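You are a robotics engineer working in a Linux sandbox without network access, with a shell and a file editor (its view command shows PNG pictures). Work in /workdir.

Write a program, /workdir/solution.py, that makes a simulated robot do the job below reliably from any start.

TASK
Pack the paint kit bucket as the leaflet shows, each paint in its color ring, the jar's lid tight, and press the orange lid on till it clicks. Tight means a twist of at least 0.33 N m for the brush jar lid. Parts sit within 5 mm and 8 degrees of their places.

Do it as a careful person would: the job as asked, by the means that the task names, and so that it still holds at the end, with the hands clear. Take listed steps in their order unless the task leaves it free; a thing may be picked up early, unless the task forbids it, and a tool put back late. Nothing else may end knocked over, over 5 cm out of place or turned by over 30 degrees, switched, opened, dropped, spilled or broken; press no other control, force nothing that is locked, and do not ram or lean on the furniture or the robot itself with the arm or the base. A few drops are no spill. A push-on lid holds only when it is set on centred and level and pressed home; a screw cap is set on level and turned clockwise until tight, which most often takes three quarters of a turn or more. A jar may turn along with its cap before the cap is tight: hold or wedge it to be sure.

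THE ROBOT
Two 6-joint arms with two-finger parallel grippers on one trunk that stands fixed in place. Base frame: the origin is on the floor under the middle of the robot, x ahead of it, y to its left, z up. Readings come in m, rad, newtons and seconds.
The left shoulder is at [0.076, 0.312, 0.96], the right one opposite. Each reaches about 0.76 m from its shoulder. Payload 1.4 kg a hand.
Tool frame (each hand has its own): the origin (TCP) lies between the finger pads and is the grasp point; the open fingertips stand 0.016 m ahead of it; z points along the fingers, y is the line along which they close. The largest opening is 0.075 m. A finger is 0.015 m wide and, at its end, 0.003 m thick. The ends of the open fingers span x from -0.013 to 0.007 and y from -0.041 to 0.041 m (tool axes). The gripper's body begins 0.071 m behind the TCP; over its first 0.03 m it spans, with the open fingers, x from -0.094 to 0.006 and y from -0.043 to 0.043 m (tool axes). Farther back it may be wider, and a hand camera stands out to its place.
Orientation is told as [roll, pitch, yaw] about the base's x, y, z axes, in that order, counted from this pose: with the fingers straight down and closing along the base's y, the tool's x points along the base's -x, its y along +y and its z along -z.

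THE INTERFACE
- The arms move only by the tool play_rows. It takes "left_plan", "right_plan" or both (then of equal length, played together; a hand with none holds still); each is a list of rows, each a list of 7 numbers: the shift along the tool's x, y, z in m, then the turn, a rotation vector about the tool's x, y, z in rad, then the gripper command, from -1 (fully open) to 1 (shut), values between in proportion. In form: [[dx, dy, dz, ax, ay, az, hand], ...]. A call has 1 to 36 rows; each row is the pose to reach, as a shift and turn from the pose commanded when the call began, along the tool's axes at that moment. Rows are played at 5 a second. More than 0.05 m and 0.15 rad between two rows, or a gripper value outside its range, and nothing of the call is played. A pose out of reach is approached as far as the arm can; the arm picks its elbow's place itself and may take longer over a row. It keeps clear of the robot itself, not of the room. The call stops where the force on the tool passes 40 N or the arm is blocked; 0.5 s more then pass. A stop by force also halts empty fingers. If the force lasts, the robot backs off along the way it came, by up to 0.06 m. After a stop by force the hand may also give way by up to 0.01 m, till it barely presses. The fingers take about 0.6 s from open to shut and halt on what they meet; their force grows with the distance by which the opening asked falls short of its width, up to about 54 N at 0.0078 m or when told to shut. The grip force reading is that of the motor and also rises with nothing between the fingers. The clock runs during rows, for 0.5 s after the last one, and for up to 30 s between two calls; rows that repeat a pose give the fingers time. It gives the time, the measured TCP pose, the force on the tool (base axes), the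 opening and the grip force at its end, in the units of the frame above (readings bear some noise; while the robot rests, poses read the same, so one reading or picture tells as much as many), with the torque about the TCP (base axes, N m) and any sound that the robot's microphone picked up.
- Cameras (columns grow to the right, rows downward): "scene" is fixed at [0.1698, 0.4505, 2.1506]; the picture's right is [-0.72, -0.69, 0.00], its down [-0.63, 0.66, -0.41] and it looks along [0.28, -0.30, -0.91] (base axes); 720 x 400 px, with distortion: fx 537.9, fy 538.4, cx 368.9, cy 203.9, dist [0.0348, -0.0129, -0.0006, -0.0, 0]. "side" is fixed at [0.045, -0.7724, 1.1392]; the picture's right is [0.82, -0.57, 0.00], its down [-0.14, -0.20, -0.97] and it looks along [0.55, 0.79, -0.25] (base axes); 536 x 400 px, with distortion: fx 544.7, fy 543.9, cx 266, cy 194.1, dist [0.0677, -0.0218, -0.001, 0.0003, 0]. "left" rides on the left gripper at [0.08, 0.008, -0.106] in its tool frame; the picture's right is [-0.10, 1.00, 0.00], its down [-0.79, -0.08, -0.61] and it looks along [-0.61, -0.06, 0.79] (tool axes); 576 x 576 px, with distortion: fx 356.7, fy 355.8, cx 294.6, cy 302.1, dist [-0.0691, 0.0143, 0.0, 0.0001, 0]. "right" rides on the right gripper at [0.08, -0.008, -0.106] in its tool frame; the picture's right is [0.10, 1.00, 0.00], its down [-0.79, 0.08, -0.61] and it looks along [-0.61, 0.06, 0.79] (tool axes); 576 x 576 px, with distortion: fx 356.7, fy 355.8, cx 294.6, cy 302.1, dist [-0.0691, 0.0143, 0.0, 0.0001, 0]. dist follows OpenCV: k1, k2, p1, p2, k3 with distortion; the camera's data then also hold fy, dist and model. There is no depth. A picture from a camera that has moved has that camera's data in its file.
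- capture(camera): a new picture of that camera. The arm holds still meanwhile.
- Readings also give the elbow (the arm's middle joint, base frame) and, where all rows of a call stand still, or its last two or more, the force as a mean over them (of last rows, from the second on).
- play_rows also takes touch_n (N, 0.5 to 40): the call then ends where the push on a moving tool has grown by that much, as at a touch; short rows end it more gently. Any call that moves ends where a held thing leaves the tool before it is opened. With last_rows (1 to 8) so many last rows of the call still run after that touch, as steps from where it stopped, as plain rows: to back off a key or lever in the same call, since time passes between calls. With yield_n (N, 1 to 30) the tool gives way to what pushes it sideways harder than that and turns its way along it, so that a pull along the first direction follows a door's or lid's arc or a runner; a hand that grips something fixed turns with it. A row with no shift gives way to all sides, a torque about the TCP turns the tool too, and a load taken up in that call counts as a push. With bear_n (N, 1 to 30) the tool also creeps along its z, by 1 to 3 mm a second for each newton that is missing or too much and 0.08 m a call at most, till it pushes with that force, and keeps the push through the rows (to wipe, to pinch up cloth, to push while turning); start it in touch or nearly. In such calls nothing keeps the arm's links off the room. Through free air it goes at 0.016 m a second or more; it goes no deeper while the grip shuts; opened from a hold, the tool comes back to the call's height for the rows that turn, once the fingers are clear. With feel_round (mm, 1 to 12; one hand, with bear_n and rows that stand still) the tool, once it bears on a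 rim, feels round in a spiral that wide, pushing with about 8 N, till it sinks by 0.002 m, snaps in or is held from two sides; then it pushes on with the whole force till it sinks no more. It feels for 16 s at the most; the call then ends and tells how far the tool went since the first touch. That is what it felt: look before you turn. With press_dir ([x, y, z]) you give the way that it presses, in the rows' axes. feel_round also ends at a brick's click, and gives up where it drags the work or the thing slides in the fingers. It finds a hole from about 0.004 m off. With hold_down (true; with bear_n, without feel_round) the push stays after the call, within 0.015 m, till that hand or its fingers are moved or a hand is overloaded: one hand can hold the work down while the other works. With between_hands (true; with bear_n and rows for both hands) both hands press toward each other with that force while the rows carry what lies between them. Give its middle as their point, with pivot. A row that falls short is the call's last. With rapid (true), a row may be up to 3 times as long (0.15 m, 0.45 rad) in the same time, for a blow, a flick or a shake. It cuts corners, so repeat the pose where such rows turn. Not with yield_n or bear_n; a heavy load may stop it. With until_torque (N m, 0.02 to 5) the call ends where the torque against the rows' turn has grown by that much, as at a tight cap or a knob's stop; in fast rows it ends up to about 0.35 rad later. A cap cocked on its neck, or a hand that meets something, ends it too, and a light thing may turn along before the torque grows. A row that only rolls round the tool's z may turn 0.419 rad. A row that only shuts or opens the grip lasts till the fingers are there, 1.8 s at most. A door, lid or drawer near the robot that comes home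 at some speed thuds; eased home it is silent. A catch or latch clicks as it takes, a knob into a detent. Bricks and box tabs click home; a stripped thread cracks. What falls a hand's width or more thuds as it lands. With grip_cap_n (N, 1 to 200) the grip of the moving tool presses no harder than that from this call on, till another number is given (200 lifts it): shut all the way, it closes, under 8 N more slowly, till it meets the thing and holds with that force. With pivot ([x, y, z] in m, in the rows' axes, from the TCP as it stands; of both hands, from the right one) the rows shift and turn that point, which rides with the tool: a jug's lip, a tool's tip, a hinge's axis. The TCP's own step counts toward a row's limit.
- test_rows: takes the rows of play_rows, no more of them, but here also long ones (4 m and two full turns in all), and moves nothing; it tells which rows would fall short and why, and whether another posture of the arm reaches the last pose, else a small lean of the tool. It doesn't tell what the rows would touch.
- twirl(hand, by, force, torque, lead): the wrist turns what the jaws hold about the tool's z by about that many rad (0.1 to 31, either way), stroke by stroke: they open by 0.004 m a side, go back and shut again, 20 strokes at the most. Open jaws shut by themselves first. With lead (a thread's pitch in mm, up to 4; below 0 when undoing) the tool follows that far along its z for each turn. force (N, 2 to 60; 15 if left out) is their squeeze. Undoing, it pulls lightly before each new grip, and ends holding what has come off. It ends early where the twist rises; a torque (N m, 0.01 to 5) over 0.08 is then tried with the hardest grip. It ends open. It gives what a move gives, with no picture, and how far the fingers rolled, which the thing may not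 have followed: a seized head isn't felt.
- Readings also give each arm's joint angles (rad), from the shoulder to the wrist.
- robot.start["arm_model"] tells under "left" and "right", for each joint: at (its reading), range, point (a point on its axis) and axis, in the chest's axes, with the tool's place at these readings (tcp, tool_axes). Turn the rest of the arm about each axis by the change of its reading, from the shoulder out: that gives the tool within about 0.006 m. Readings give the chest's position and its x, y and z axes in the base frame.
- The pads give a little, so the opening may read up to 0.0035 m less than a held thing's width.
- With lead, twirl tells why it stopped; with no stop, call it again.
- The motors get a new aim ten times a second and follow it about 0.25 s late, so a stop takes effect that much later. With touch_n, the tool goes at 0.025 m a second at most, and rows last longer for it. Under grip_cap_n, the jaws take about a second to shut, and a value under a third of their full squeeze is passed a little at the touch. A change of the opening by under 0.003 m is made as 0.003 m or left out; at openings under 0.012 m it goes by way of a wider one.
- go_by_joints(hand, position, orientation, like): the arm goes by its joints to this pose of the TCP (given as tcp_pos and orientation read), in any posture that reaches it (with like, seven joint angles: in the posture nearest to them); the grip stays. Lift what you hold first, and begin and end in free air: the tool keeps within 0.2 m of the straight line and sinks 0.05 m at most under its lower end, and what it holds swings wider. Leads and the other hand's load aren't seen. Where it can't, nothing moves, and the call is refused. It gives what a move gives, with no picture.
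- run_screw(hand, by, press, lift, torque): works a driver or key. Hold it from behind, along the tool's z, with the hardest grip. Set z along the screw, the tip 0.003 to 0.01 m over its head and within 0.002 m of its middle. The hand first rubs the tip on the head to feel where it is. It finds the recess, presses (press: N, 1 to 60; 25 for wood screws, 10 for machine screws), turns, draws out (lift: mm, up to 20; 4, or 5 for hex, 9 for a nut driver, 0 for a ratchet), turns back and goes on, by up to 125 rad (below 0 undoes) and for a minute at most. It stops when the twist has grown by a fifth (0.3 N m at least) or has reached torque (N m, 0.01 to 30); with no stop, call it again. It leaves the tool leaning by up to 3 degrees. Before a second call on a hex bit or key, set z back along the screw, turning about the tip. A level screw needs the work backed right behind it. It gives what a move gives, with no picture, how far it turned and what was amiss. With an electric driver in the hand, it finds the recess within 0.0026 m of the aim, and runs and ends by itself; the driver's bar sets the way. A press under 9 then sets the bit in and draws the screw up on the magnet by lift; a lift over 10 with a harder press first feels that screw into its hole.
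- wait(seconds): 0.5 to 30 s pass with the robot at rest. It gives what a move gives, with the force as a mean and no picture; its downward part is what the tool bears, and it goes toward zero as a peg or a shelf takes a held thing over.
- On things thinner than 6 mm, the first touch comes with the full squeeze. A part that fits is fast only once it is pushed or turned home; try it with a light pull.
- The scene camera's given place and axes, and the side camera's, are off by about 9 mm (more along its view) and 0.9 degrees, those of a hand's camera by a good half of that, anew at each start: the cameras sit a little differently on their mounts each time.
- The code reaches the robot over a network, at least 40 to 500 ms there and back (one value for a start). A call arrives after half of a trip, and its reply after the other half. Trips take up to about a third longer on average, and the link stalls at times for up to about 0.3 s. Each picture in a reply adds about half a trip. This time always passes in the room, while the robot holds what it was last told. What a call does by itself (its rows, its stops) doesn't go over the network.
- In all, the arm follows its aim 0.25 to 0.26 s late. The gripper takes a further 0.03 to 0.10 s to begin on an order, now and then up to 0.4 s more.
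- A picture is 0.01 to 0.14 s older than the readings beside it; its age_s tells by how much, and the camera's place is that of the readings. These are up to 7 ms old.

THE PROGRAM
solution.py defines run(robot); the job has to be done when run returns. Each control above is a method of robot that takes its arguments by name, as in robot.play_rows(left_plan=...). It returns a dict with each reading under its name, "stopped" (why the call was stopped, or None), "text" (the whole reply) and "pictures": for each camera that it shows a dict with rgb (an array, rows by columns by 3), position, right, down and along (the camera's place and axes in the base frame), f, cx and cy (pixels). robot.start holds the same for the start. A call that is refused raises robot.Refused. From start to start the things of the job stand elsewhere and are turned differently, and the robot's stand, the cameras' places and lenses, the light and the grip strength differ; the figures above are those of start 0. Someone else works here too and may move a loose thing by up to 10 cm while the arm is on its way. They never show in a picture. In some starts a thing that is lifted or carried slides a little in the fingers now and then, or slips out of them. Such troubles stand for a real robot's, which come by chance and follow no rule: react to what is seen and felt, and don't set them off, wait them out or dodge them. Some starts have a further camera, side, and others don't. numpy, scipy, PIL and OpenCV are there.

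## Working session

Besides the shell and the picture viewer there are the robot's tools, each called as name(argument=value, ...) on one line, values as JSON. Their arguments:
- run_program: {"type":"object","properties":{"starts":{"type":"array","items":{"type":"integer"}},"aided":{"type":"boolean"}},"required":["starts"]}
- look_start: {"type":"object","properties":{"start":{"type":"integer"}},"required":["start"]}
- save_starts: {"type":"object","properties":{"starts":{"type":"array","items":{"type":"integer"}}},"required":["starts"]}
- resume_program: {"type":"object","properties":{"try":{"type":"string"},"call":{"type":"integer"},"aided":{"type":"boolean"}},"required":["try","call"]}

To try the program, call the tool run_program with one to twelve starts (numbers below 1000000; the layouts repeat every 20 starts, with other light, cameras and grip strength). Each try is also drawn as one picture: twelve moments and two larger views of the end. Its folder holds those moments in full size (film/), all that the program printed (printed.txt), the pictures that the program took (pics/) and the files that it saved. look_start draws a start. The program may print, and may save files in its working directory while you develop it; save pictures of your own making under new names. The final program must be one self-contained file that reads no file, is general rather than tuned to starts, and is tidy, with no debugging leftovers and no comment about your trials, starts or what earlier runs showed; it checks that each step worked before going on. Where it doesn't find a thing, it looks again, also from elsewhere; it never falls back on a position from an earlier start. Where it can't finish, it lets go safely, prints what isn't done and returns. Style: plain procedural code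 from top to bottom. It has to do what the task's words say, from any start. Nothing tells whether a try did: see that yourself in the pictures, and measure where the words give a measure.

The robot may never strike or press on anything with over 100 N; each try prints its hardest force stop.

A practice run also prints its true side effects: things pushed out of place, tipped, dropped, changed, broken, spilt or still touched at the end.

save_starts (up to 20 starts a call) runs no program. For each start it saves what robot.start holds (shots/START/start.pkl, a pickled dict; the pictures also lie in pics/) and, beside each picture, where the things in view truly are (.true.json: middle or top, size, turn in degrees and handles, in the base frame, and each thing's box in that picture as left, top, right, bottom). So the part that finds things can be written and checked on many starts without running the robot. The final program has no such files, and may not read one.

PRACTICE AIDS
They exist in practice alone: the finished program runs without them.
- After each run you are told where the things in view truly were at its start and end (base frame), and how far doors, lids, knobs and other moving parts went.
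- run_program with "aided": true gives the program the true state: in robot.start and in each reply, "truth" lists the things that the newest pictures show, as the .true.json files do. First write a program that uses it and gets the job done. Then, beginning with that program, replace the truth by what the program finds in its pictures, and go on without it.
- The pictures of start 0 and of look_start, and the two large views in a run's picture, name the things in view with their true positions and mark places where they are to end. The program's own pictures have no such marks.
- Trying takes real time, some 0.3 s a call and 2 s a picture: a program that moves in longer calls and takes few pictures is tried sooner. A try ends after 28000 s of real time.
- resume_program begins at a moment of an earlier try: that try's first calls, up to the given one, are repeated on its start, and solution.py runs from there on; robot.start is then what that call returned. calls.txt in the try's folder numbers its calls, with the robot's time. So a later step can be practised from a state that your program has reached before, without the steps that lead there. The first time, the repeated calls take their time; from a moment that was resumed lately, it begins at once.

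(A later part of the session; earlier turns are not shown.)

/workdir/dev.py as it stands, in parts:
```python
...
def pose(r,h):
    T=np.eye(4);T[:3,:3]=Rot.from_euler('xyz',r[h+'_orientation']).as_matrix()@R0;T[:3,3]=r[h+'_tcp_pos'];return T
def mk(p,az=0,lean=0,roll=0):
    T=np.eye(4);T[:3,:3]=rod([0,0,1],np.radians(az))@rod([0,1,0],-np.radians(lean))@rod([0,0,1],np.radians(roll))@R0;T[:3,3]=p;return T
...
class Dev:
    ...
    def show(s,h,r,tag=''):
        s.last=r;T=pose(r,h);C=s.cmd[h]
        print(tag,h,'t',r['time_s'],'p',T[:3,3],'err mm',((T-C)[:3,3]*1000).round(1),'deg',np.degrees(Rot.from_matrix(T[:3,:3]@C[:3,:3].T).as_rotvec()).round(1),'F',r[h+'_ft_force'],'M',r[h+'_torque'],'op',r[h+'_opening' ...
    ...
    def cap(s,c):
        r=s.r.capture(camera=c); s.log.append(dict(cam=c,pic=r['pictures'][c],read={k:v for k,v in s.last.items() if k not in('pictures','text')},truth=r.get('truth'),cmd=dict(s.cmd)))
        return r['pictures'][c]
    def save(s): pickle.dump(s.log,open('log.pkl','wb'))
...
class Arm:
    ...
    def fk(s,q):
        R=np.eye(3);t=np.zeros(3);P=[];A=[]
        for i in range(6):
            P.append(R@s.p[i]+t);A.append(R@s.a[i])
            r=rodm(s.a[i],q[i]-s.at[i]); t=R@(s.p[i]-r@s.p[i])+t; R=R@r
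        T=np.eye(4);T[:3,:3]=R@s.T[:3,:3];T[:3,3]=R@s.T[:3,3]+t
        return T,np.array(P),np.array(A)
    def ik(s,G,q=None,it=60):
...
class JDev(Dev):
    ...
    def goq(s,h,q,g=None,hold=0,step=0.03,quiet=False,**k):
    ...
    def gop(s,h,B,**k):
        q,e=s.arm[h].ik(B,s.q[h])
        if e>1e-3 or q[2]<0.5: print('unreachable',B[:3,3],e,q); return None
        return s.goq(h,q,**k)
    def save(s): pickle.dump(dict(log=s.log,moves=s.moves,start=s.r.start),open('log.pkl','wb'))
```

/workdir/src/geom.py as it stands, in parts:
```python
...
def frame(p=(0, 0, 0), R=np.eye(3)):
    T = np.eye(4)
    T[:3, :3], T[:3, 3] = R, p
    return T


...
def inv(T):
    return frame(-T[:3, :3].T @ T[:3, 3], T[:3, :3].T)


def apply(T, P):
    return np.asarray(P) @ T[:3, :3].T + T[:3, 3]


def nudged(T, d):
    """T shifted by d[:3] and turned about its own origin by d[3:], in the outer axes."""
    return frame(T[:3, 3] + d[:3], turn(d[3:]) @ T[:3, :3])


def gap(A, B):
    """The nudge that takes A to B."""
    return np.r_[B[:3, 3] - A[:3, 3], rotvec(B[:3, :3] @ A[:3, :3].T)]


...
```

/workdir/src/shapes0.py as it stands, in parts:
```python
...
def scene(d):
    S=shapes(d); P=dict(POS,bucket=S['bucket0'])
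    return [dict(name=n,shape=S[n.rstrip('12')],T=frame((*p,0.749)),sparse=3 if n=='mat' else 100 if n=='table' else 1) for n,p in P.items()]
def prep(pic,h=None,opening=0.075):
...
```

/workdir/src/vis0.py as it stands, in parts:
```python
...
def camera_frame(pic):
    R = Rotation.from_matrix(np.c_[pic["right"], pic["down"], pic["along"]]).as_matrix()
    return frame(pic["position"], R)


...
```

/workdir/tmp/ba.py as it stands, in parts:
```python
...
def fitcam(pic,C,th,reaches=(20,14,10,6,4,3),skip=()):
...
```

View /workdir/tmp/a.png

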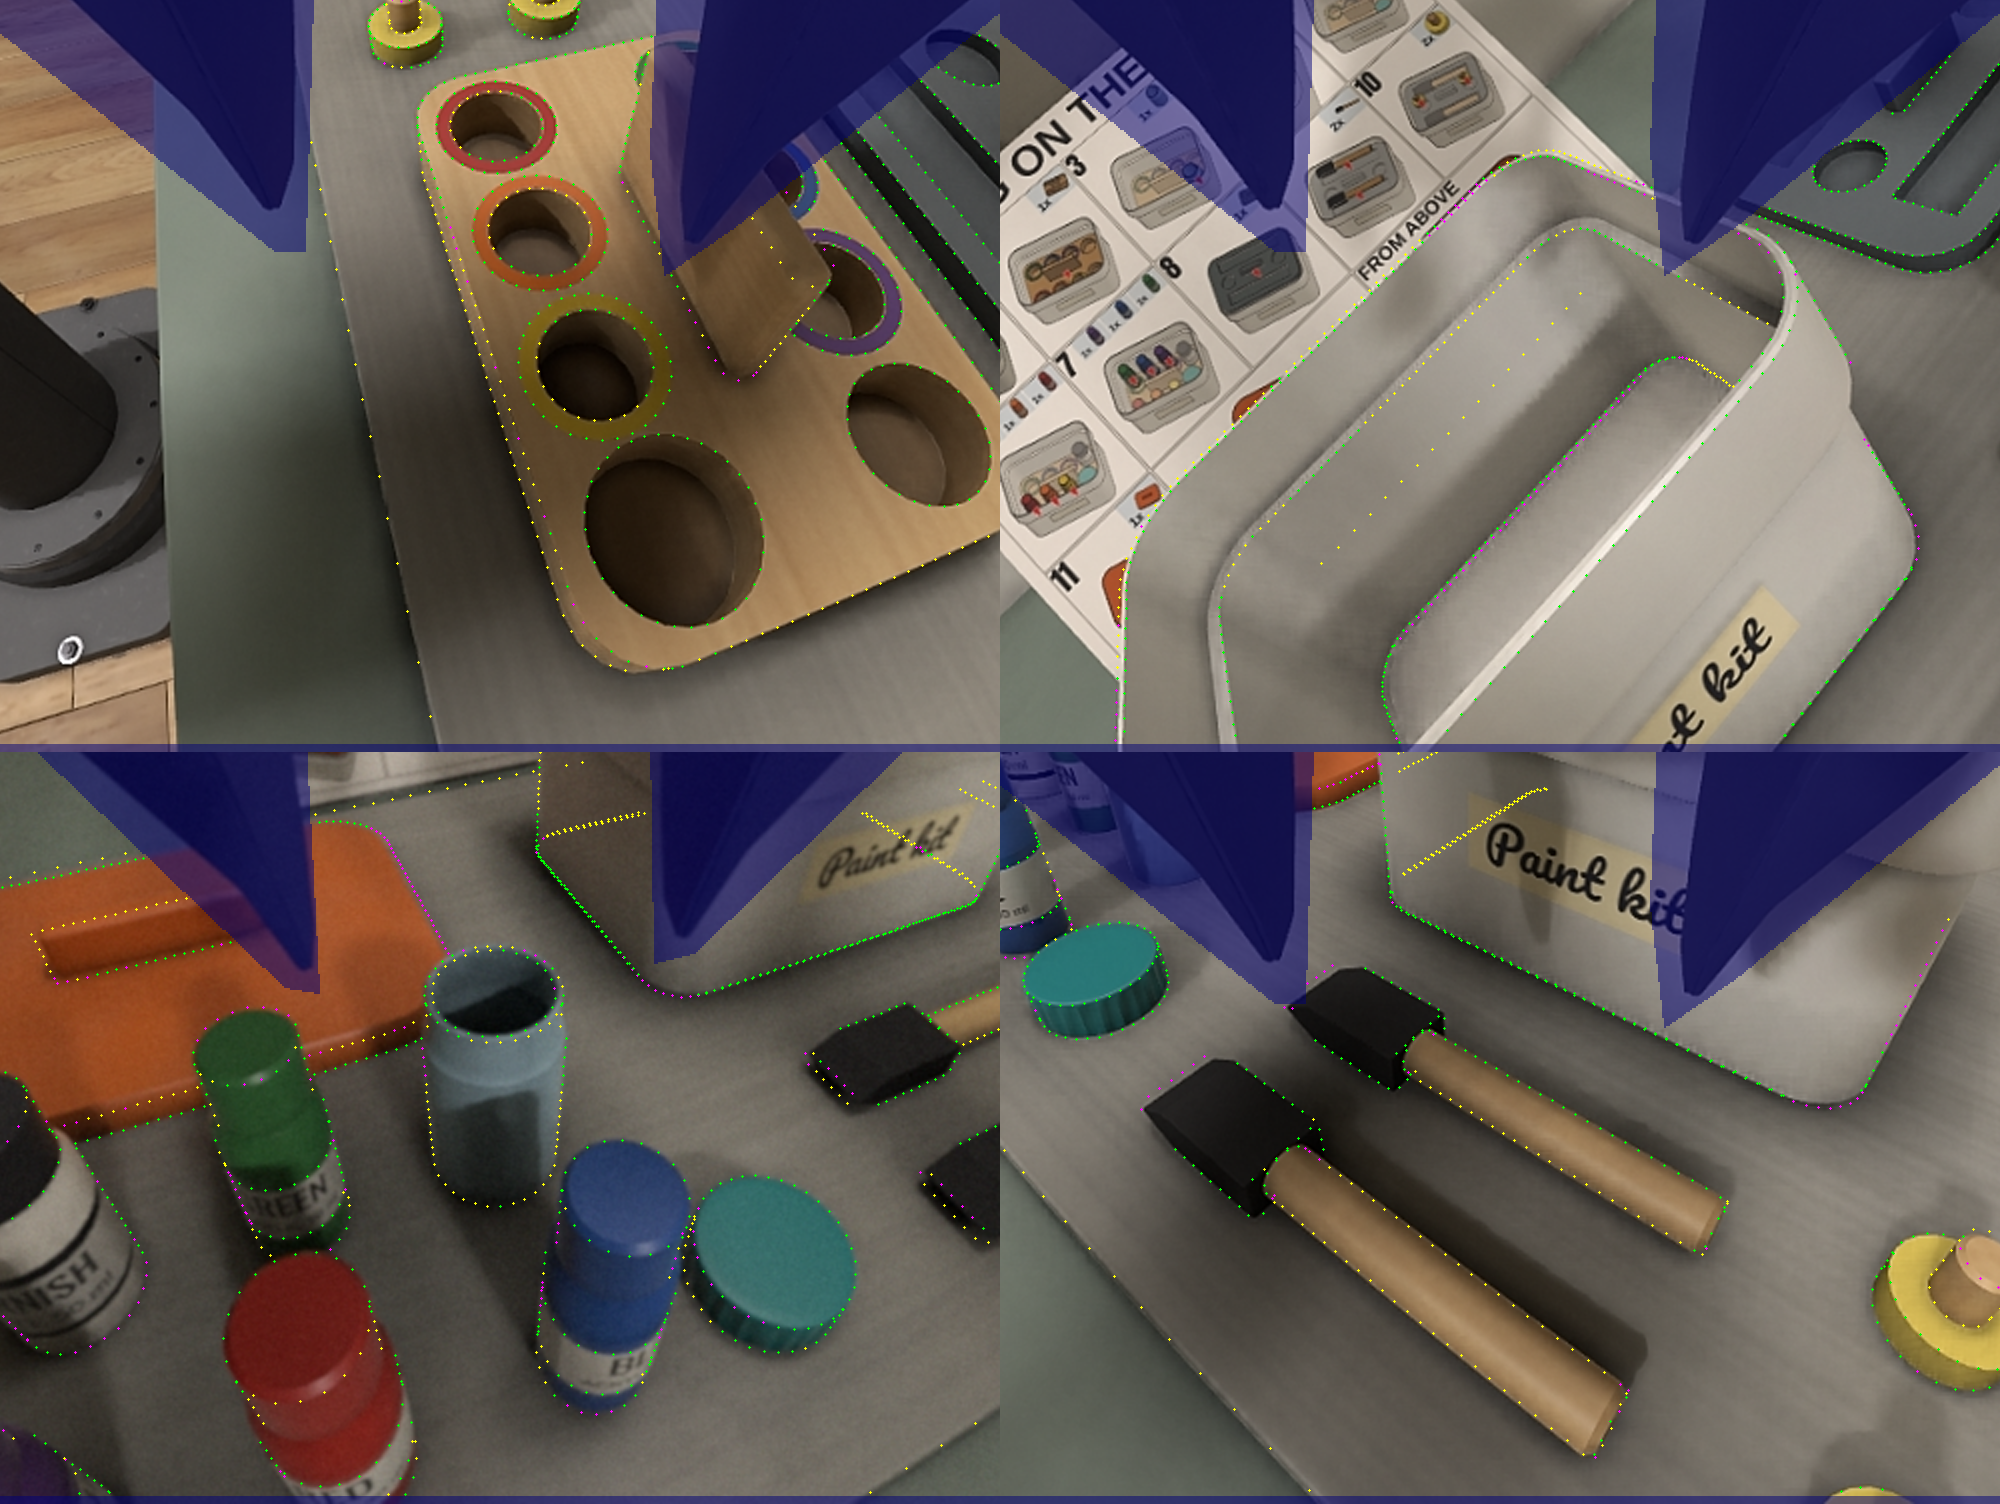

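```bash
cd /workdir; cat > tmp/kerr.py <<'E'
from ba import *
sys.path.insert(0,'/workdir')
import dev
LL=pickle.load(open('runs/005_start12/log.pkl','rb')); L=LL['log']; d=json.load(open('tmp/dims.json')); Cs=pickle.load(open('tmp/cams.pkl','rb')); th=scene(d)
A={h:dev.Arm(h,LL['start']) for h in('left','right')}
out=[]
for i,l in enumerate(L):
    h=l['cam']; pic=prep(l['pic'],h,l['read'][h+'_opening']); C,E,r,w=fitcam(pic,Cs[i],th,(14,10,6,4,3,3))
    Cr=camera_frame(pic); T=dev.pose(l['read'],h); M=inv(T)@Cr
    q,_=A[h].ik(T,np.array(l['read'][h+'_joint angles'])[dev.J])
    Tt=C@inv(M); qt,_=A[h].ik(Tt,q); qc,_=A[h].ik(l['cmd'][h],q)
    g=gap(T,Tt); good=((np.abs(r)<1)&(w>0.3)).sum()
    print(i,h[0],good,len(r),'mm',(g[:3]*1000).round(1),'deg',np.degrees(g[3:]).round(1),'dq',((qt-q)*1000).round().astype(int),'lag',((qc-q)*1000).round().astype(int),'M',(M[:3,3]*1000).round(1))
    out.append(dict(h=h,q=q,qc=qc,C=C,T=T,Cr=Cr,good=good,n=len(r)))
pickle.dump(out,open('tmp/kerr.pkl','wb'))
E
python3 tmp/kerr.py | awk 'NR<27 || (NR>39 && NR<65)'
```

```text
0 r 1042 1315 mm [ 5.7 -0.1 -8.2] deg [ 1.5 -2.4 -0.6] dq [-12 -19  54 -78 -23  -1] lag [ -3  17  11 -18   2 -33] M [  78.8   -9.5 -106.3]
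1 r 960 1326 mm [ 5.7 -0.1 -7.5] deg [ 1.2 -2.3 -0.6] dq [-10 -17  49 -75 -19   1] lag [  6  20   8 -23 -19 -24] M [  78.4   -7.1 -105.5]
2 r 1030 1275 mm [ 6.5 -0.2 -9.7] deg [ 1.6 -2.7  0. ] dq [-13 -19  56 -85 -28 -14] lag [ -4 -19 -23  26  26  27] M [  80.9   -6.4 -108.7]
3 r 799 1020 mm [  6.   -1.3 -10.3] deg [ 1.7 -2.7 -0.5] dq [-17 -21  59 -88 -25 -10] lag [ 1 24  4  9  8  8] M [  79.5   -6.4 -106. ]
4 r 897 1147 mm [  5.9  -0.3 -10.1] deg [ 1.6 -2.7 -0.7] dq [-14 -21  59 -87 -25  -3] lag [  0  19 -22   9   7 -35] M [  79.3   -8.6 -106.8]
5 r 995 1246 mm [ 5.8 -0.6 -8.1] deg [ 1.6 -2.4  0.2] dq [-13 -16  49 -76 -27 -15] lag [ -9  18  12 -24   7  26] M [  78.8   -5.3 -105.6]
6 r 975 1266 mm [ 6.8 -1.  -9.3] deg [ 1.2 -2.6 -0.4] dq [-12 -18  55 -84 -18  -5] lag [  3 -31 -13  26 -28   9] M [  81.4   -6.3 -108.4]
7 r 1054 1400 mm [ 5.6  1.1 -7.2] deg [ 1.3 -2.1 -0.4] dq [ -7 -14  47 -70 -22   2] lag [ -5 -22 -13 -28 -12 -34] M [  78.    -8.7 -105.3]
8 r 1028 1280 mm [ 6.5 -0.4 -9.6] deg [ 1.6 -2.7  0. ] dq [-13 -19  57 -85 -28 -14] lag [ -3 -22 -13  30  24  32] M [  81.3   -6.4 -108.3]
9 r 885 1112 mm [ 5.3 -0.2 -9.6] deg [ 1.3 -2.4 -0.2] dq [ -9 -20  65 -88 -22  -5] lag [ -1  18 -19 -16 -14 -13] M [  79.2   -6.6 -107. ]
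10 r 680 981 mm [ 2.   4.1 -9.2] deg [ 1.5 -2.  -0.7] dq [  0 -14  52 -75 -22  11] lag [  9 -19   3 -14  -8 -40] M [  78.3   -9.6 -106.6]
11 r 684 840 mm [ 2.6 -5.7 -7.3] deg [ 0.9 -2.7  0.2] dq [-21 -25  70 -92 -19 -23] lag [ -6  25 -23  12  -7  42] M [  80.6   -5.2 -106.6]
12 r 1027 1235 mm [ 5.1 -3.2 -4.7] deg [ 1.7 -2.3 -0.3] dq [-17 -19  60 -84 -26  -6] lag [  4  26 -20 -26  14 -31] M [  79.9   -7.3 -106.2]
13 r 143 782 mm [-29.2   3.4   4.7] deg [ 1.9 -6.1  0.7] dq [  -6 -211  385 -280  -38    4] lag [ -5  23 -21 -26 -17 -50] M [  78.    -9.7 -105.9]
14 r 615 719 mm [ 4.8 -7.3 -1.9] deg [ 1.3 -2.2  0.5] dq [-24 -10  44 -74 -34 -19] lag [  7 -32  16 -16  15  49] M [  80.9   -4.8 -106.5]
15 r 603 779 mm [ 5.7  5.2 -3.3] deg [ 1.5 -1.8  0.2] dq [  2   0  22 -55 -22  11] lag [ -7 -30   2  -9 -15 -52] M [  78.4  -10.  -106.5]
16 r 526 752 mm [ 6.1  2.3 -7.2] deg [ 2.2 -1.8  0.2] dq [ -9  -8  43 -78 -25 -10] lag [  3  15 -12  20  10  54] M [  81.2   -3.4 -107.8]
17 r 381 581 mm [ 0.8  7.4 -8.1] deg [ 1.9 -0.9 -0.6] dq [  6   0  29 -58 -20  19] lag [  6 -26   8 -14 -11 -46] M [  77.9  -10.1 -107. ]
18 r 387 710 mm [ 5.5  5.3 -5.1] deg [ 2.2 -0.9  0.1] dq [ -6   0  23 -58 -26  -1] lag [  6  30 -31  -3  -3  49] M [  78.8   -3.7 -106.5]
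19 r 662 1059 mm [ 4.6  2.6 -3.9] deg [ 1.8 -1.4  0.6] dq [ -6  -8  38 -67 -19 -10] lag [ -3 -27  13 -17 -10  43] M [  79.9   -4.1 -106.3]
20 r 666 1080 mm [ 4.5  8.4 -0.9] deg [ 2.1 -1.   0.2] dq [  2   3  11 -47 -21  11] lag [ -3 -18 -37  -9  13 -47] M [  78.3   -9.1 -106.7]
21 r 306 505 mm [3.7 7.1 4.2] deg [ 1.5 -1.   0.7] dq [  3   7 -11 -23 -17   5] lag [ -3  27 -18 -56   0 -16] M [  75.6   -7.  -102.8]
22 r 611 1031 mm [ 2.6  9.1 -0.8] deg [ 1.9 -1.   0.3] dq [  7   3  12 -46 -16  14] lag [  7 -32  20  21  16 -45] M [  78.7   -9.3 -107.1]
23 r 497 736 mm [ 5.1 -0.3 -0.3] deg [ 1.4 -1.8  0.6] dq [-10  -8  37 -67 -23  -8] lag [ -4 -26   7  13 -12  35] M [  80.1   -5.6 -106.3]
24 r 833 1256 mm [ 3.7  8.6 -4.5] deg [ 2.6 -0.7 -0.3] dq [ -1  -7  35 -67 -23  12] lag [  4  27 -32  34  15 -38] M [  79.2   -8.  -108.5]
25 r 826 1241 mm [ 3.2  9.1 -3.9] deg [ 2.1 -1.   0.2] dq [  4  -4  28 -61 -16   5] lag [ -6  25   7 -23 -26  20] M [  78.2   -6.1 -106.4]
39 l 729 1187 mm [-5.3  4.1  1.1] deg [-2.2 -1.5 -0.4] dq [-28 -46  56 -35 -39 -35] lag [ 12  13 -11 -16   2  31] M [  79.1    5.2 -107.3]
40 l 779 1233 mm [-4.   2.4  1.3] deg [-1.9 -1.9 -0.4] dq [-21 -46  55 -39 -34 -29] lag [ -4 -15  -6  11 -22  24] M [  80.3    6.8 -108.7]
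41 l 760 1240 mm [-3.7  3.2  1. ] deg [-2.  -1.9 -0. ] dq [-25 -44  52 -37 -35 -27] lag [ -3 -13  17   0 -11 -30] M [  79.4    8.7 -107.1]
42 l 745 1223 mm [-5.8  3.7  1.2] deg [-2.5 -1.2 -0.3] dq [-29 -45  55 -31 -46 -31] lag [  1 -14  13 -32  33 -10] M [  77.4    8.5 -105.8]
43 l 709 1137 mm [-5.4  4.1  1.3] deg [-2.3 -1.5 -0.2] dq [-28 -49  59 -38 -42 -29] lag [  1  27   1  -6  10 -10] M [  78.6    8.1 -107.2]
44 l 710 1151 mm [-5.2  4.   0.1] deg [-2.4 -1.2 -0.2] dq [-28 -43  57 -37 -43 -30] lag [  0 -30   2  -7   8 -10] M [  79.9    8.3 -109.4]
45 l 648 1048 mm [-5.6  2.4  1.8] deg [-2.2 -1.4 -0.4] dq [-22 -48  57 -35 -39 -27] lag [ 2 21  4 -8  8 33] M [  79.2    6.1 -106.5]
46 l 789 1237 mm [-3.4  3.7  0.5] deg [-2.  -1.8  0.3] dq [-25 -44  54 -40 -32 -23] lag [  2 -29   0  21 -25 -23] M [  80.8    8.2 -109.2]
47 l 632 951 mm [-4.   2.   0.9] deg [-2.4 -1.7 -0.1] dq [-23 -46  54 -39 -40 -28] lag [  2 -23   1   8  34  33] M [  79.5    7.2 -107.3]
48 l 565 942 mm [-6.   2.6  0.5] deg [-1.9 -1.3 -0.2] dq [-18 -52  79 -50 -33 -22] lag [ -4  20 -17 -25 -14 -13] M [  78.4    8.  -106.7]
49 l 384 655 mm [-4.  -3.9  2.2] deg [-1.8 -1.7 -0.6] dq [ -6 -41  61 -44 -36 -17] lag [ -8 -31  17 -19  -9  38] M [  79.6    5.8 -107.8]
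50 l 517 817 mm [-0.1  7.2 -0.6] deg [-2.5 -0.9  0.2] dq [-31 -32  48 -41 -39 -26] lag [  5  21 -23  15  -7 -41] M [  79.2   10.  -107.6]
51 l 637 1168 mm [-5.2  6.2  0.2] deg [-1.8 -0.7 -0.6] dq [-21 -46  76 -49 -35 -25] lag [  6   8  -7 -21  -7  41] M [  78.4    5.7 -106.5]
52 l 559 942 mm [-6.3  1.8  1.1] deg [-2.3 -0.8 -0.7] dq [-12 -50  81 -56 -35 -20] lag [  7 -27  15  16  -3  46] M [  79.8    5.7 -107.4]
53 l 189 357 mm [-7.9  1.2  0.1] deg [-1.  -1.  -0.5] dq [ -9 -55 100 -64 -24  -5] lag [ -4  30 -26 -18   2 -21] M [  78.3    8.3 -106.8]
54 l 261 471 mm [-6.7 -0.7  2.7] deg [-1.6 -0.9 -1.5] dq [-10 -40  68 -44 -42 -19] lag [  5 -29  15   2   5  42] M [  79.3    5.1 -106.9]
55 l 280 569 mm [-2.2  6.4  0.8] deg [-1.5 -1.1 -0.9] dq [-24 -31  53 -42 -42 -21] lag [ -7 -31  18   0  -8 -45] M [  79.4   11.  -107.3]
56 l 551 819 mm [-1.   4.9 -1.4] deg [-2.4 -0.2 -0.4] dq [-22 -37  63 -48 -38 -25] lag [ -2 -27   8  16   8  10] M [  79.9    7.6 -107.8]
57 l 591 1058 mm [-4.7  6.3 -2.6] deg [-2.2 -0.2 -0.9] dq [-17 -61 120 -83 -38 -24] lag [  6  29 -31 -12  10  43] M [  78.2    5.4 -107.1]
58 l 1050 1502 mm [-6.1  2.9 -2. ] deg [-1.7 -0.5 -1.7] dq [-10 -56 107 -73 -40 -21] lag [ -8 -32  32 -31   9   7] M [  78.4    7.8 -106.7]
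59 l 315 549 mm [-6.8  5.4 -2.4] deg [-0.9 -0.6 -1.9] dq [-13 -54 109 -72 -41 -21] lag [ -7  19  21 -56  -8 -15] M [  77.4    8.7 -103.8]
60 l 408 708 mm [-8.3 -2.4  0.8] deg [-1.1 -1.1 -1.7] dq [  2 -44  81 -61 -26 -14] lag [ -5 -30  15  21 -13  41] M [  79.5    5.9 -107.4]
61 l 801 1296 mm [1.6 7.  1. ] deg [-1.6 -0.4 -1.3] dq [-26 -29  48 -39 -46 -24] lag [  6 -29  16   7  11 -45] M [  79.1   10.9 -107. ]
62 l 1186 1705 mm [-5.   5.  -1.2] deg [-2.1 -0.4 -1. ] dq [-10 -70 120 -79 -29 -19] lag [  6  26 -28  30  -6  49] M [  80.2    4.9 -108.4]
63 l 782 1198 mm [-2.1  3.8 -0.4] deg [-2.4 -0.6 -0. ] dq [-19 -49  75 -53 -34 -18] lag [ -4  -1  16  23 -12 -35] M [  80.4    9.8 -108. ]
```

```bash
cd /workdir; cat > tmp/kfit.py <<'E'
import sys,pickle; sys.path.insert(0,'/workdir/src'); sys.path.insert(0,'/workdir')
from geom import *
import dev
from scipy.optimize import least_squares
np.set_printoptions(precision=1,suppress=True,linewidth=200)
st=pickle.load(open('runs/005_start12/log.pkl','rb'))['start']; K=pickle.load(open('tmp/kerr.pkl','rb'))
def mount(h):
    s=1 if h=='left' else -1
    r=np.array([-0.0975*s,0.9952,0]);a=np.array([-0.6100,-0.0598*s,0.7902]); return frame([0.0797,0.0078*s,-0.107],Rotation.from_matrix(np.c_[r,np.cross(a,r),a]).as_matrix())
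def grav(A,q):
    T,P,Ax=A.fk(q)
    pts=[(1,(P[1]+P[2])/2,1.4),(2,(P[2]+P[3])/2,1.0),(3,P[4],0.45),(4,P[5],0.35),(5,apply(T,[-0.04,0,-0.09]),0.65)]
    return np.array([sum(np.cross(p-P[j],[0,0,-9.81*m])@Ax[j] for k,p,m in pts if k>=j) for j in range(6)])
for h in('right','left'):
    A=dev.Arm(h,st); M=mount(h); D=[k for k in K if k['h']==h and k['good']>0.55*k['n'] and k['good']>350]
    for k in D: k['q']=A.ik(k['Cr']@inv(M),k['q'])[0]; k['g']=grav(A,k['q']); k['s']=np.tanh((k['qc']-k['q'])/0.006)
    for name,mask in [('offs',[1,0,0,0,1]),('grav',[1,1,0,0,1]),('grav+back',[1,1,1,0,1]),('all',[1,1,1,1,1])]:
        def res(x,raw=False):
            x=x.reshape(5,6)*np.array(mask)[:,None]; R=[]
            for k in D:
                C=nudged(A.fk(k['q']+x[0]+x[1]*k['g']+x[2]*k['s'])[0],x[3])@nudged(M,x[4])
                R.append(gap(C@inv(M),k['C']@inv(M))/np.r_[[0.0005]*3,[0.002]*3])
            return np.array(R) if raw else np.r_[np.ravel(R),(x/np.array([[.05]*6,[.02]*6,[.01]*6,[.005]*3+[.01]*3,[.004]*3+[.007]*3])).ravel()]
        s=least_squares(res,np.zeros(30),x_scale=0.01,loss='soft_l1'); R=res(s.x,True)*np.r_[[0.5]*3,[2]*3]
        print(h,name,len(D),'rms mm/mrad',R.std(0)); 
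        if name in('grav+back','all'): print(s.x.reshape(5,6)*1000)
    print('grav',np.mean([k['g'] for k in D],0),np.std([k['g'] for k in D],0))
E
python3 tmp/kfit.py
```

```text
right offs 33 rms mm/mrad [1.  2.5 0.9 3.5 4.4 5.1]
right grav 33 rms mm/mrad [1.  2.4 0.5 2.4 2.6 5. ]
right grav+back 33 rms mm/mrad [1.  2.4 0.4 1.8 2.4 2.4]
[[   0.2  -58.8   75.9  -62.3  -16.3    5.1]
 [   0.     2.7   -4.6    9.2   46.3   -1.6]
 [  -0.8   -0.7   -0.2   -1.6   -1.3   -4.8]
 [-120.3  128.5 -354.6  122.5  108.4  577. ]
 [  -4.1   -1.3    6.9   -5.5   -0.7    0.6]]
right all 33 rms mm/mrad [0.3 0.4 0.3 1.3 1.9 2.2]
[[ -5.1  -1.1   0.6 -39.7 -21.3   5.9]
 [  0.    0.3  -0.4   8.3  23.8   0.8]
 [ -3.7  -0.7  -0.4  -1.9  -2.1  -4.1]
 [ -9.2  -2.3   3.1  -2.9  -5.1   4.3]
 [ -5.4  -1.2  10.3  -4.6  -1.2   0.6]]
grav [ 0.   9.7  5.2  0.4 -0.  -0. ] [0.  1.2 0.3 0.3 0.  0. ]
left offs 30 rms mm/mrad [1.  1.8 1.4 3.7 3.  4.5]
left grav 30 rms mm/mrad [1.1 1.7 0.8 2.  4.3 4.2]
left grav+back 30 rms mm/mrad [1.  1.5 0.6 2.1 3.4 2.6]
[[ -11.7  -51.    59.5  -49.9  -35.7  -15.7]
 [   0.     3.4   -3.     3.6    4.3   -0.3]
 [  -3.5   -1.    -1.4   -2.    -3.3   -3. ]
 [   4.3 -134.1   95.3   35.2 -242.2   64.1]
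 [   6.2    2.    -4.9    0.7   -2.3   -0.3]]
left all 30 rms mm/mrad [0.4 0.5 0.4 1.6 2.  2.4]
[[-10.3   3.2  13.8 -31.3 -37.4 -15.1]
 [  0.    1.1  -3.3   6.6   8.9   0.2]
 [ -3.8  -0.9  -0.6  -2.5  -2.8  -3. ]
 [ -6.    2.9   3.    0.6  -6.4   1. ]
 [  6.6   2.1  -3.    0.9  -2.2  -0.4]]
grav [ 0.   9.4  5.1  0.3 -0.   0. ] [0.  1.1 0.3 0.3 0.  0. ]
```

```bash
cd /workdir
cat > solution.py <<'E'
import sys; sys.path.insert(0,'/workdir')
from dev import *
def run(robot):
    d=JDev(robot)
    for h,s in(('right',-1),('left',1)):
        d.gop(h,mk([0.5,0.3*s,1.1],0,80),quiet=True)
        for g in (-1,0,1):
            d.goq(h,d.q[h],g=g,hold=5,quiet=True); d.cap(h)
    # look at the right gripper from the left camera
    d.gop('right',mk([0.42,-0.06,0.98],0,0,0),g=-1,quiet=True,hold=3)
    d.gop('left',mk([0.42,0.14,1.04],-90,45,0),g=-1,quiet=True,hold=3); d.cap('left')
    for roll in(60,100,-40):
        d.gop('right',mk([0.38,-0.08,0.98],0,0,roll),quiet=True,hold=3); d.cap('left')
    d.gop('left',mk([0.35,0.3,1.0],0,0,0),quiet=True)
    d.gop('left',mk([0.42,0.26,0.87],0,30,0),quiet=True,hold=3); d.cap('left')
    d.gop('left',mk([0.42,0.16,0.86],0,30,0),quiet=True,hold=3); d.cap('left')
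    d.gop('left',mk([0.35,0.3,1.0],0,0,0),quiet=True)
    h='right'
    d.gop(h,mk([0.59,-0.115,0.93],0,38),g=0,quiet=True,hold=3); d.cap(h)
    d.gop(h,mk([0.62,-0.115,0.862],0,38),quiet=True,hold=3); d.cap(h)
    d.goq(h,d.q[h],g=1,hold=5); d.cap(h)
    r=d.gop(h,mk([0.60,-0.115,0.92],0,38),hold=3); d.show(h,r); d.cap(h); d.cap('side')
    r=d.gop(h,mk([0.62,-0.2,0.93],0,38),hold=3); d.cap('side')
    r=d.gop(h,mk([0.68,-0.15,0.89],10,48),hold=3); d.cap('side')
    r=d.gop(h,mk([0.68,-0.15,0.855],10,48),hold=3); d.cap('side')
    d.goq(h,d.q[h],g=0,hold=5)
    d.gop(h,mk([0.62,-0.16,0.93],10,48),hold=3); d.cap('scene')
    d.save()
E
```

```text
(no output)
```

run_program(starts=[12])

```text
start 12: the program ran to its end; ended at 68 s after 46 calls; force stops 0; side effects: none; picture: runs/006_start12/film.png
truly, at the start (base frame, m): paint caddy middle [0.505, -0.29, 0.791], turned -90.0 degrees; travel paint middle [0.455, 0.253, 0.79], turned -16.0 degrees; travel paint middle [0.525, 0.385, 0.79], turned 95.0 degrees; travel paint middle [0.455, 0.385, 0.79], turned -90.0 degrees; travel paint middle [0.525, 0.253, 0.79], turned 169.0 degrees; travel paint middle [0.455, 0.187, 0.79], turned 21.0 degrees; travel paint middle [0.455, 0.319, 0.79], turned -53.0 degrees; varnish bottle middle [0.525, 0.319, 0.79], turned -10.0 degrees; brush jar middle [0.525, 0.187, 0.787], turned -90.0 degrees; brush tray middle [0.68, -0.295, 0.766], turned -90.0 degrees; short foam brush middle [0.445, -0.01, 0.757], turned -90.0 degrees; sponge dauber middle [0.45, -0.14, 0.764], turned -90.0 degrees; short foam brush middle [0.5, -0.01, 0.757], turned -90.0 degrees; sponge dauber middle [0.515, -0.14, 0.764], turned -90.0 degrees; brush jar lid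 middle [0.455, 0.13, 0.757], turned -90.0 degrees; paint kit lid middle [0.665, 0.285, 0.768], turned -90.0 degrees
truly, at the end (base frame, m): paint caddy middle [0.505, -0.29, 0.791], turned -90.0 degrees; travel paint middle [0.455, 0.253, 0.79], turned -16.0 degrees; travel paint middle [0.525, 0.385, 0.79], turned 95.0 degrees; travel paint middle [0.455, 0.385, 0.79], turned -90.0 degrees; travel paint middle [0.525, 0.253, 0.79], turned 169.0 degrees; travel paint middle [0.455, 0.187, 0.79], turned 21.0 degrees; travel paint middle [0.455, 0.319, 0.79], turned -53.0 degrees; varnish bottle middle [0.525, 0.319, 0.79], turned -10.0 degrees; brush jar middle [0.525, 0.187, 0.787], turned -90.0 degrees; brush tray middle [0.68, -0.295, 0.766], turned -90.0 degrees; short foam brush middle [0.445, -0.01, 0.757], turned -90.0 degrees; sponge dauber middle [0.45, -0.14, 0.764], turned -90.0 degrees; short foam brush middle [0.5, -0.01, 0.757], turned -90.0 degrees; sponge dauber middle [0.515, -0.14, 0.764], turned -90.0 degrees; brush jar lid middle [0.455, 0.13, 0.757], turned -90.0 degrees; paint kit lid middle [0.665, 0.285, 0.768], turned -90.0 degrees
unreachable [ 0.42 -0.06  0.98] 0.021933331171879226 [0.5356 0.9688 0.3944 1.5359 1.5709 0.5356]
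right q [0.359 0.937 1.019 0.554 1.789 0.288] err [  4. -24.  25.  13.   3.   2.] []
right q [0.373 0.812 1.013 0.687 1.797 0.299] err [-6. 33. 32.  1. -3. -9.] []
 right t 56.5 p [ 0.5922 -0.1215  0.8903] err mm [ -7.8  -6.5 -29.7] deg [-1.6  3.5  0.2] F [1.0, 0.5, -3.0] M [-0.12, -0.03, 0.05] op 0.0026 54.7 q [0.367, 0.845, 0.0, 1.045, 0.688, 1.794, 0.29] None []
right q [0.2   0.777 1.038 0.673 1.693 0.158] err [-5. 49.  9. 15. 26. -1.] []
right q [0.248 0.972 0.938 0.395 1.625 0.049] err [-5. -7. 24. 64. 23. -2.] []
right q [0.248 1.003 1.021 0.281 1.625 0.049] err [ -5. -24. -19.  44.  12.  -2.] []
right q [0.248 1.003 1.021 0.281 1.625 0.049] err [ -7. -24. -21.  45.  16.  -4.] []
right q [0.258 0.653 1.34  0.312 1.633 0.056] err [ -7.  22.  -8. -22.   6.  -9.] []
```

```bash
cd /workdir; python3 -c "
import pickle,cv2,numpy as np
L=pickle.load(open('runs/006_start12/log.pkl','rb'))['log']
print([(i,l['cam']) for i,l in enumerate(L)])
def g(i):
    a=L[i]['pic']['rgb']
    if L[i]['cam'] in('left','right'): a=(255*(a[::-1,::-1]/255.)**0.6).astype('u1')
    return cv2.resize(a,(480,int(480*a.shape[0]/a.shape[1])),interpolation=cv2.INTER_AREA)
def row(ix):
    r=[g(i) for i in ix]; H=max(x.shape[0] for x in r); return np.hstack([np.pad(x,((0,H-x.shape[0]),(0,0),(0,0))) for x in r])
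cv2.imwrite('tmp/a.png',np.vstack([row([6,7,8,9]),row([10,12,14,15]),row([16,17,19,20])])[...,::-1])
"
```

```text
[(0, 'right'), (1, 'right'), (2, 'right'), (3, 'left'), (4, 'left'), (5, 'left'), (6, 'left'), (7, 'left'), (8, 'left'), (9, 'left'), (10, 'left'), (11, 'left'), (12, 'right'), (13, 'right'), (14, 'right'), (15, 'right'), (16, 'side'), (17, 'side'), (18, 'side'), (19, 'side'), (20, 'scene')]
```

View /workdir/tmp/a.png

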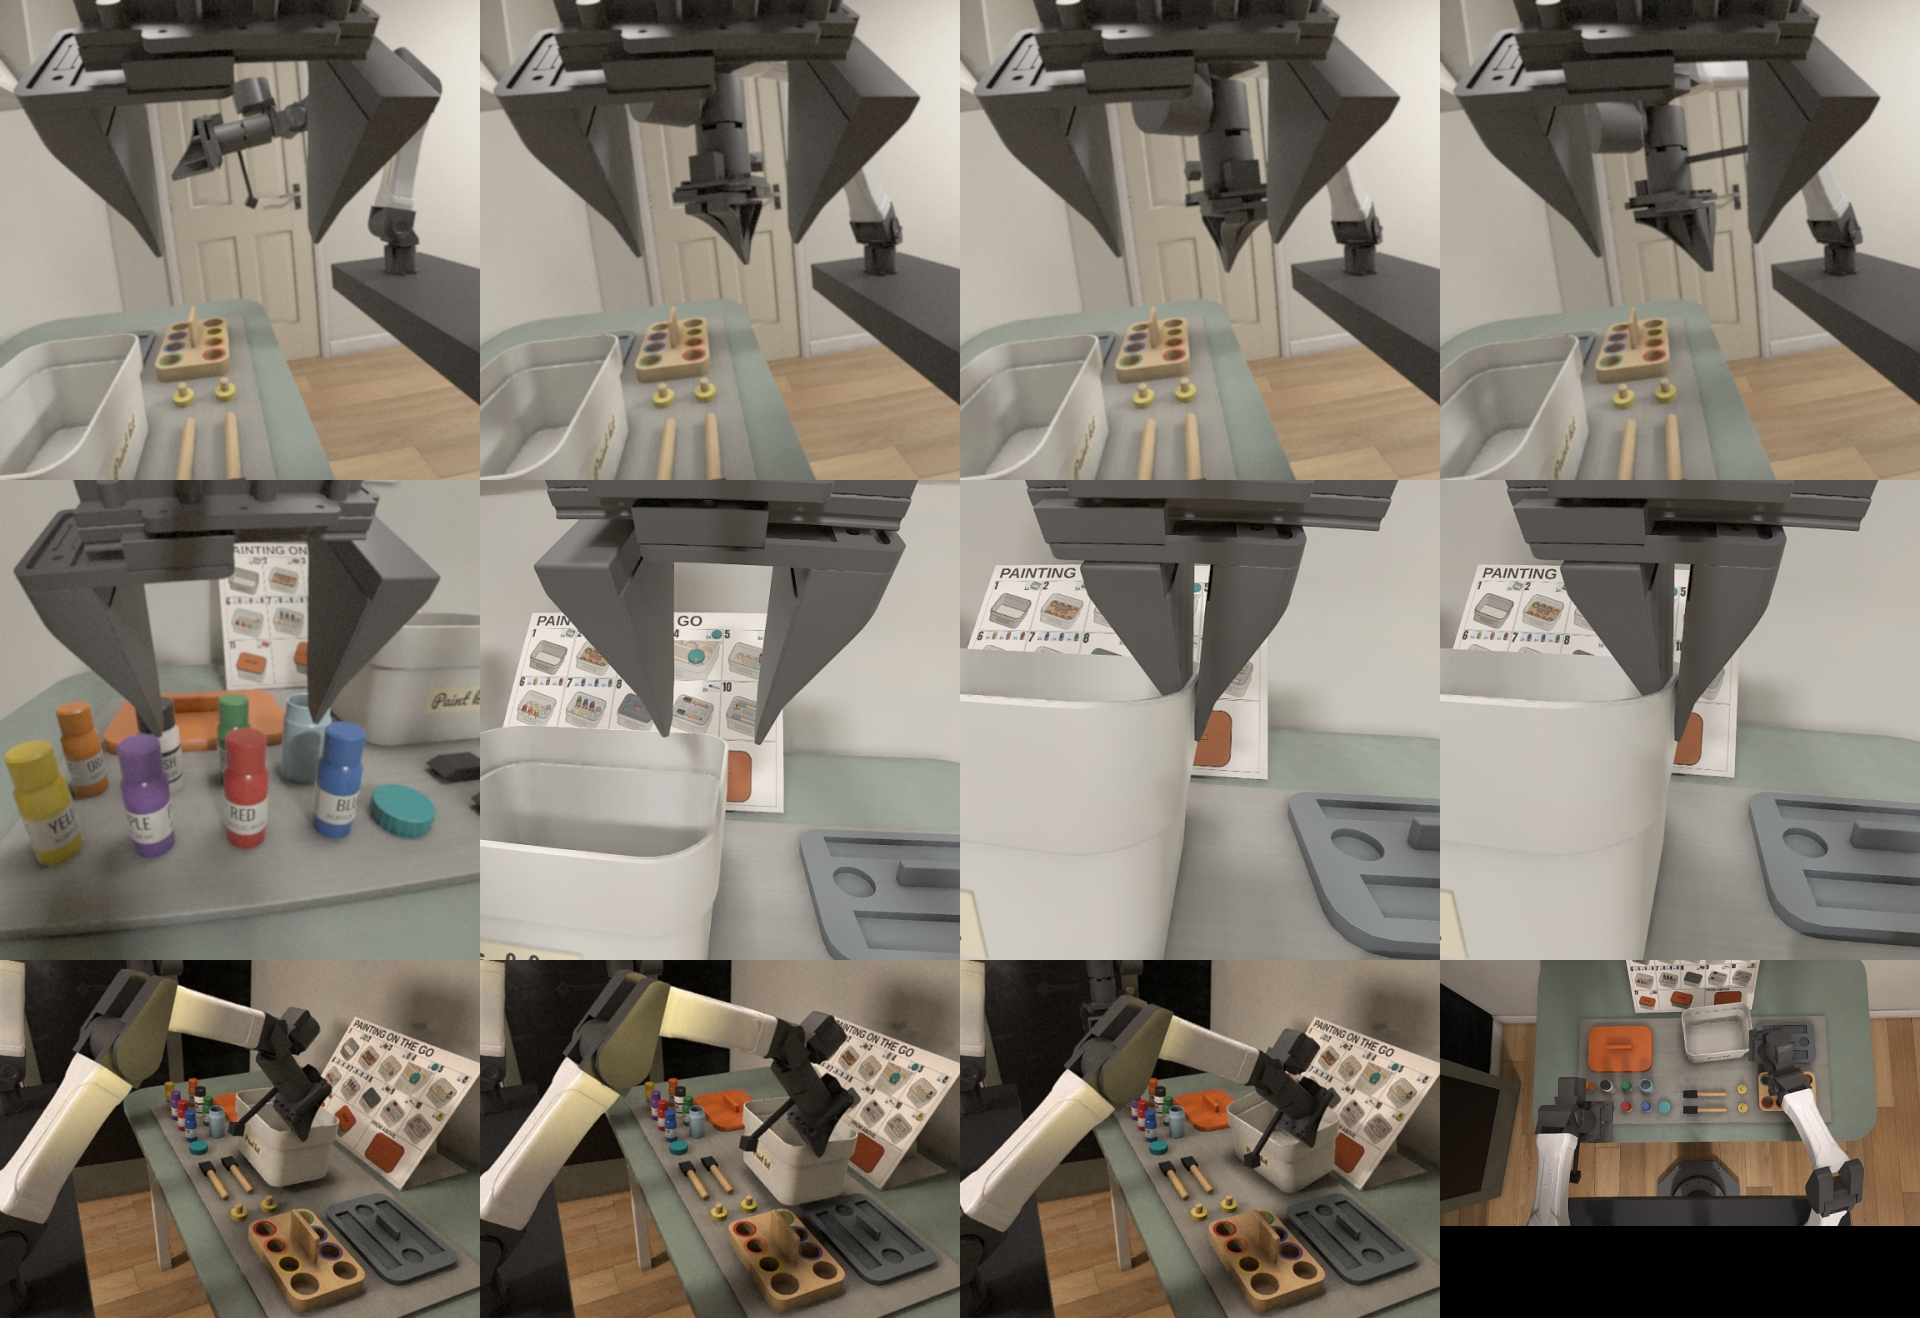

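```bash
cd /workdir; python3 -c "
import pickle,cv2,numpy as np
L=pickle.load(open('runs/006_start12/log.pkl','rb'))['log']
print([l['read'][l['cam']+'_opening'] for l in L[:6]])
def g(i):
    a=L[i]['pic']['rgb'][230:]; a=(255*(a/255.)**0.55).astype('u1'); k=3
    a=cv2.resize(a,None,fx=k,fy=k,interpolation=cv2.INTER_CUBIC)
    for u in range(0,576,50):
        for v in range(250,576,50):
            p=(u*k+1,(v-230)*k+1); cv2.drawMarker(a,p,(255,0,0),0,7); 
            if v==250 or u==0: cv2.putText(a,f'{u},{v}',(p[0]+3,p[1]-3),0,0.4,(255,0,0))
    return a
cv2.imwrite('tmp/a.png',np.vstack([g(0),g(1)])[...,::-1])
"
```

```text
[0.0749, 0.0379, 0.0, 0.0749, 0.0379, 0.0]
```

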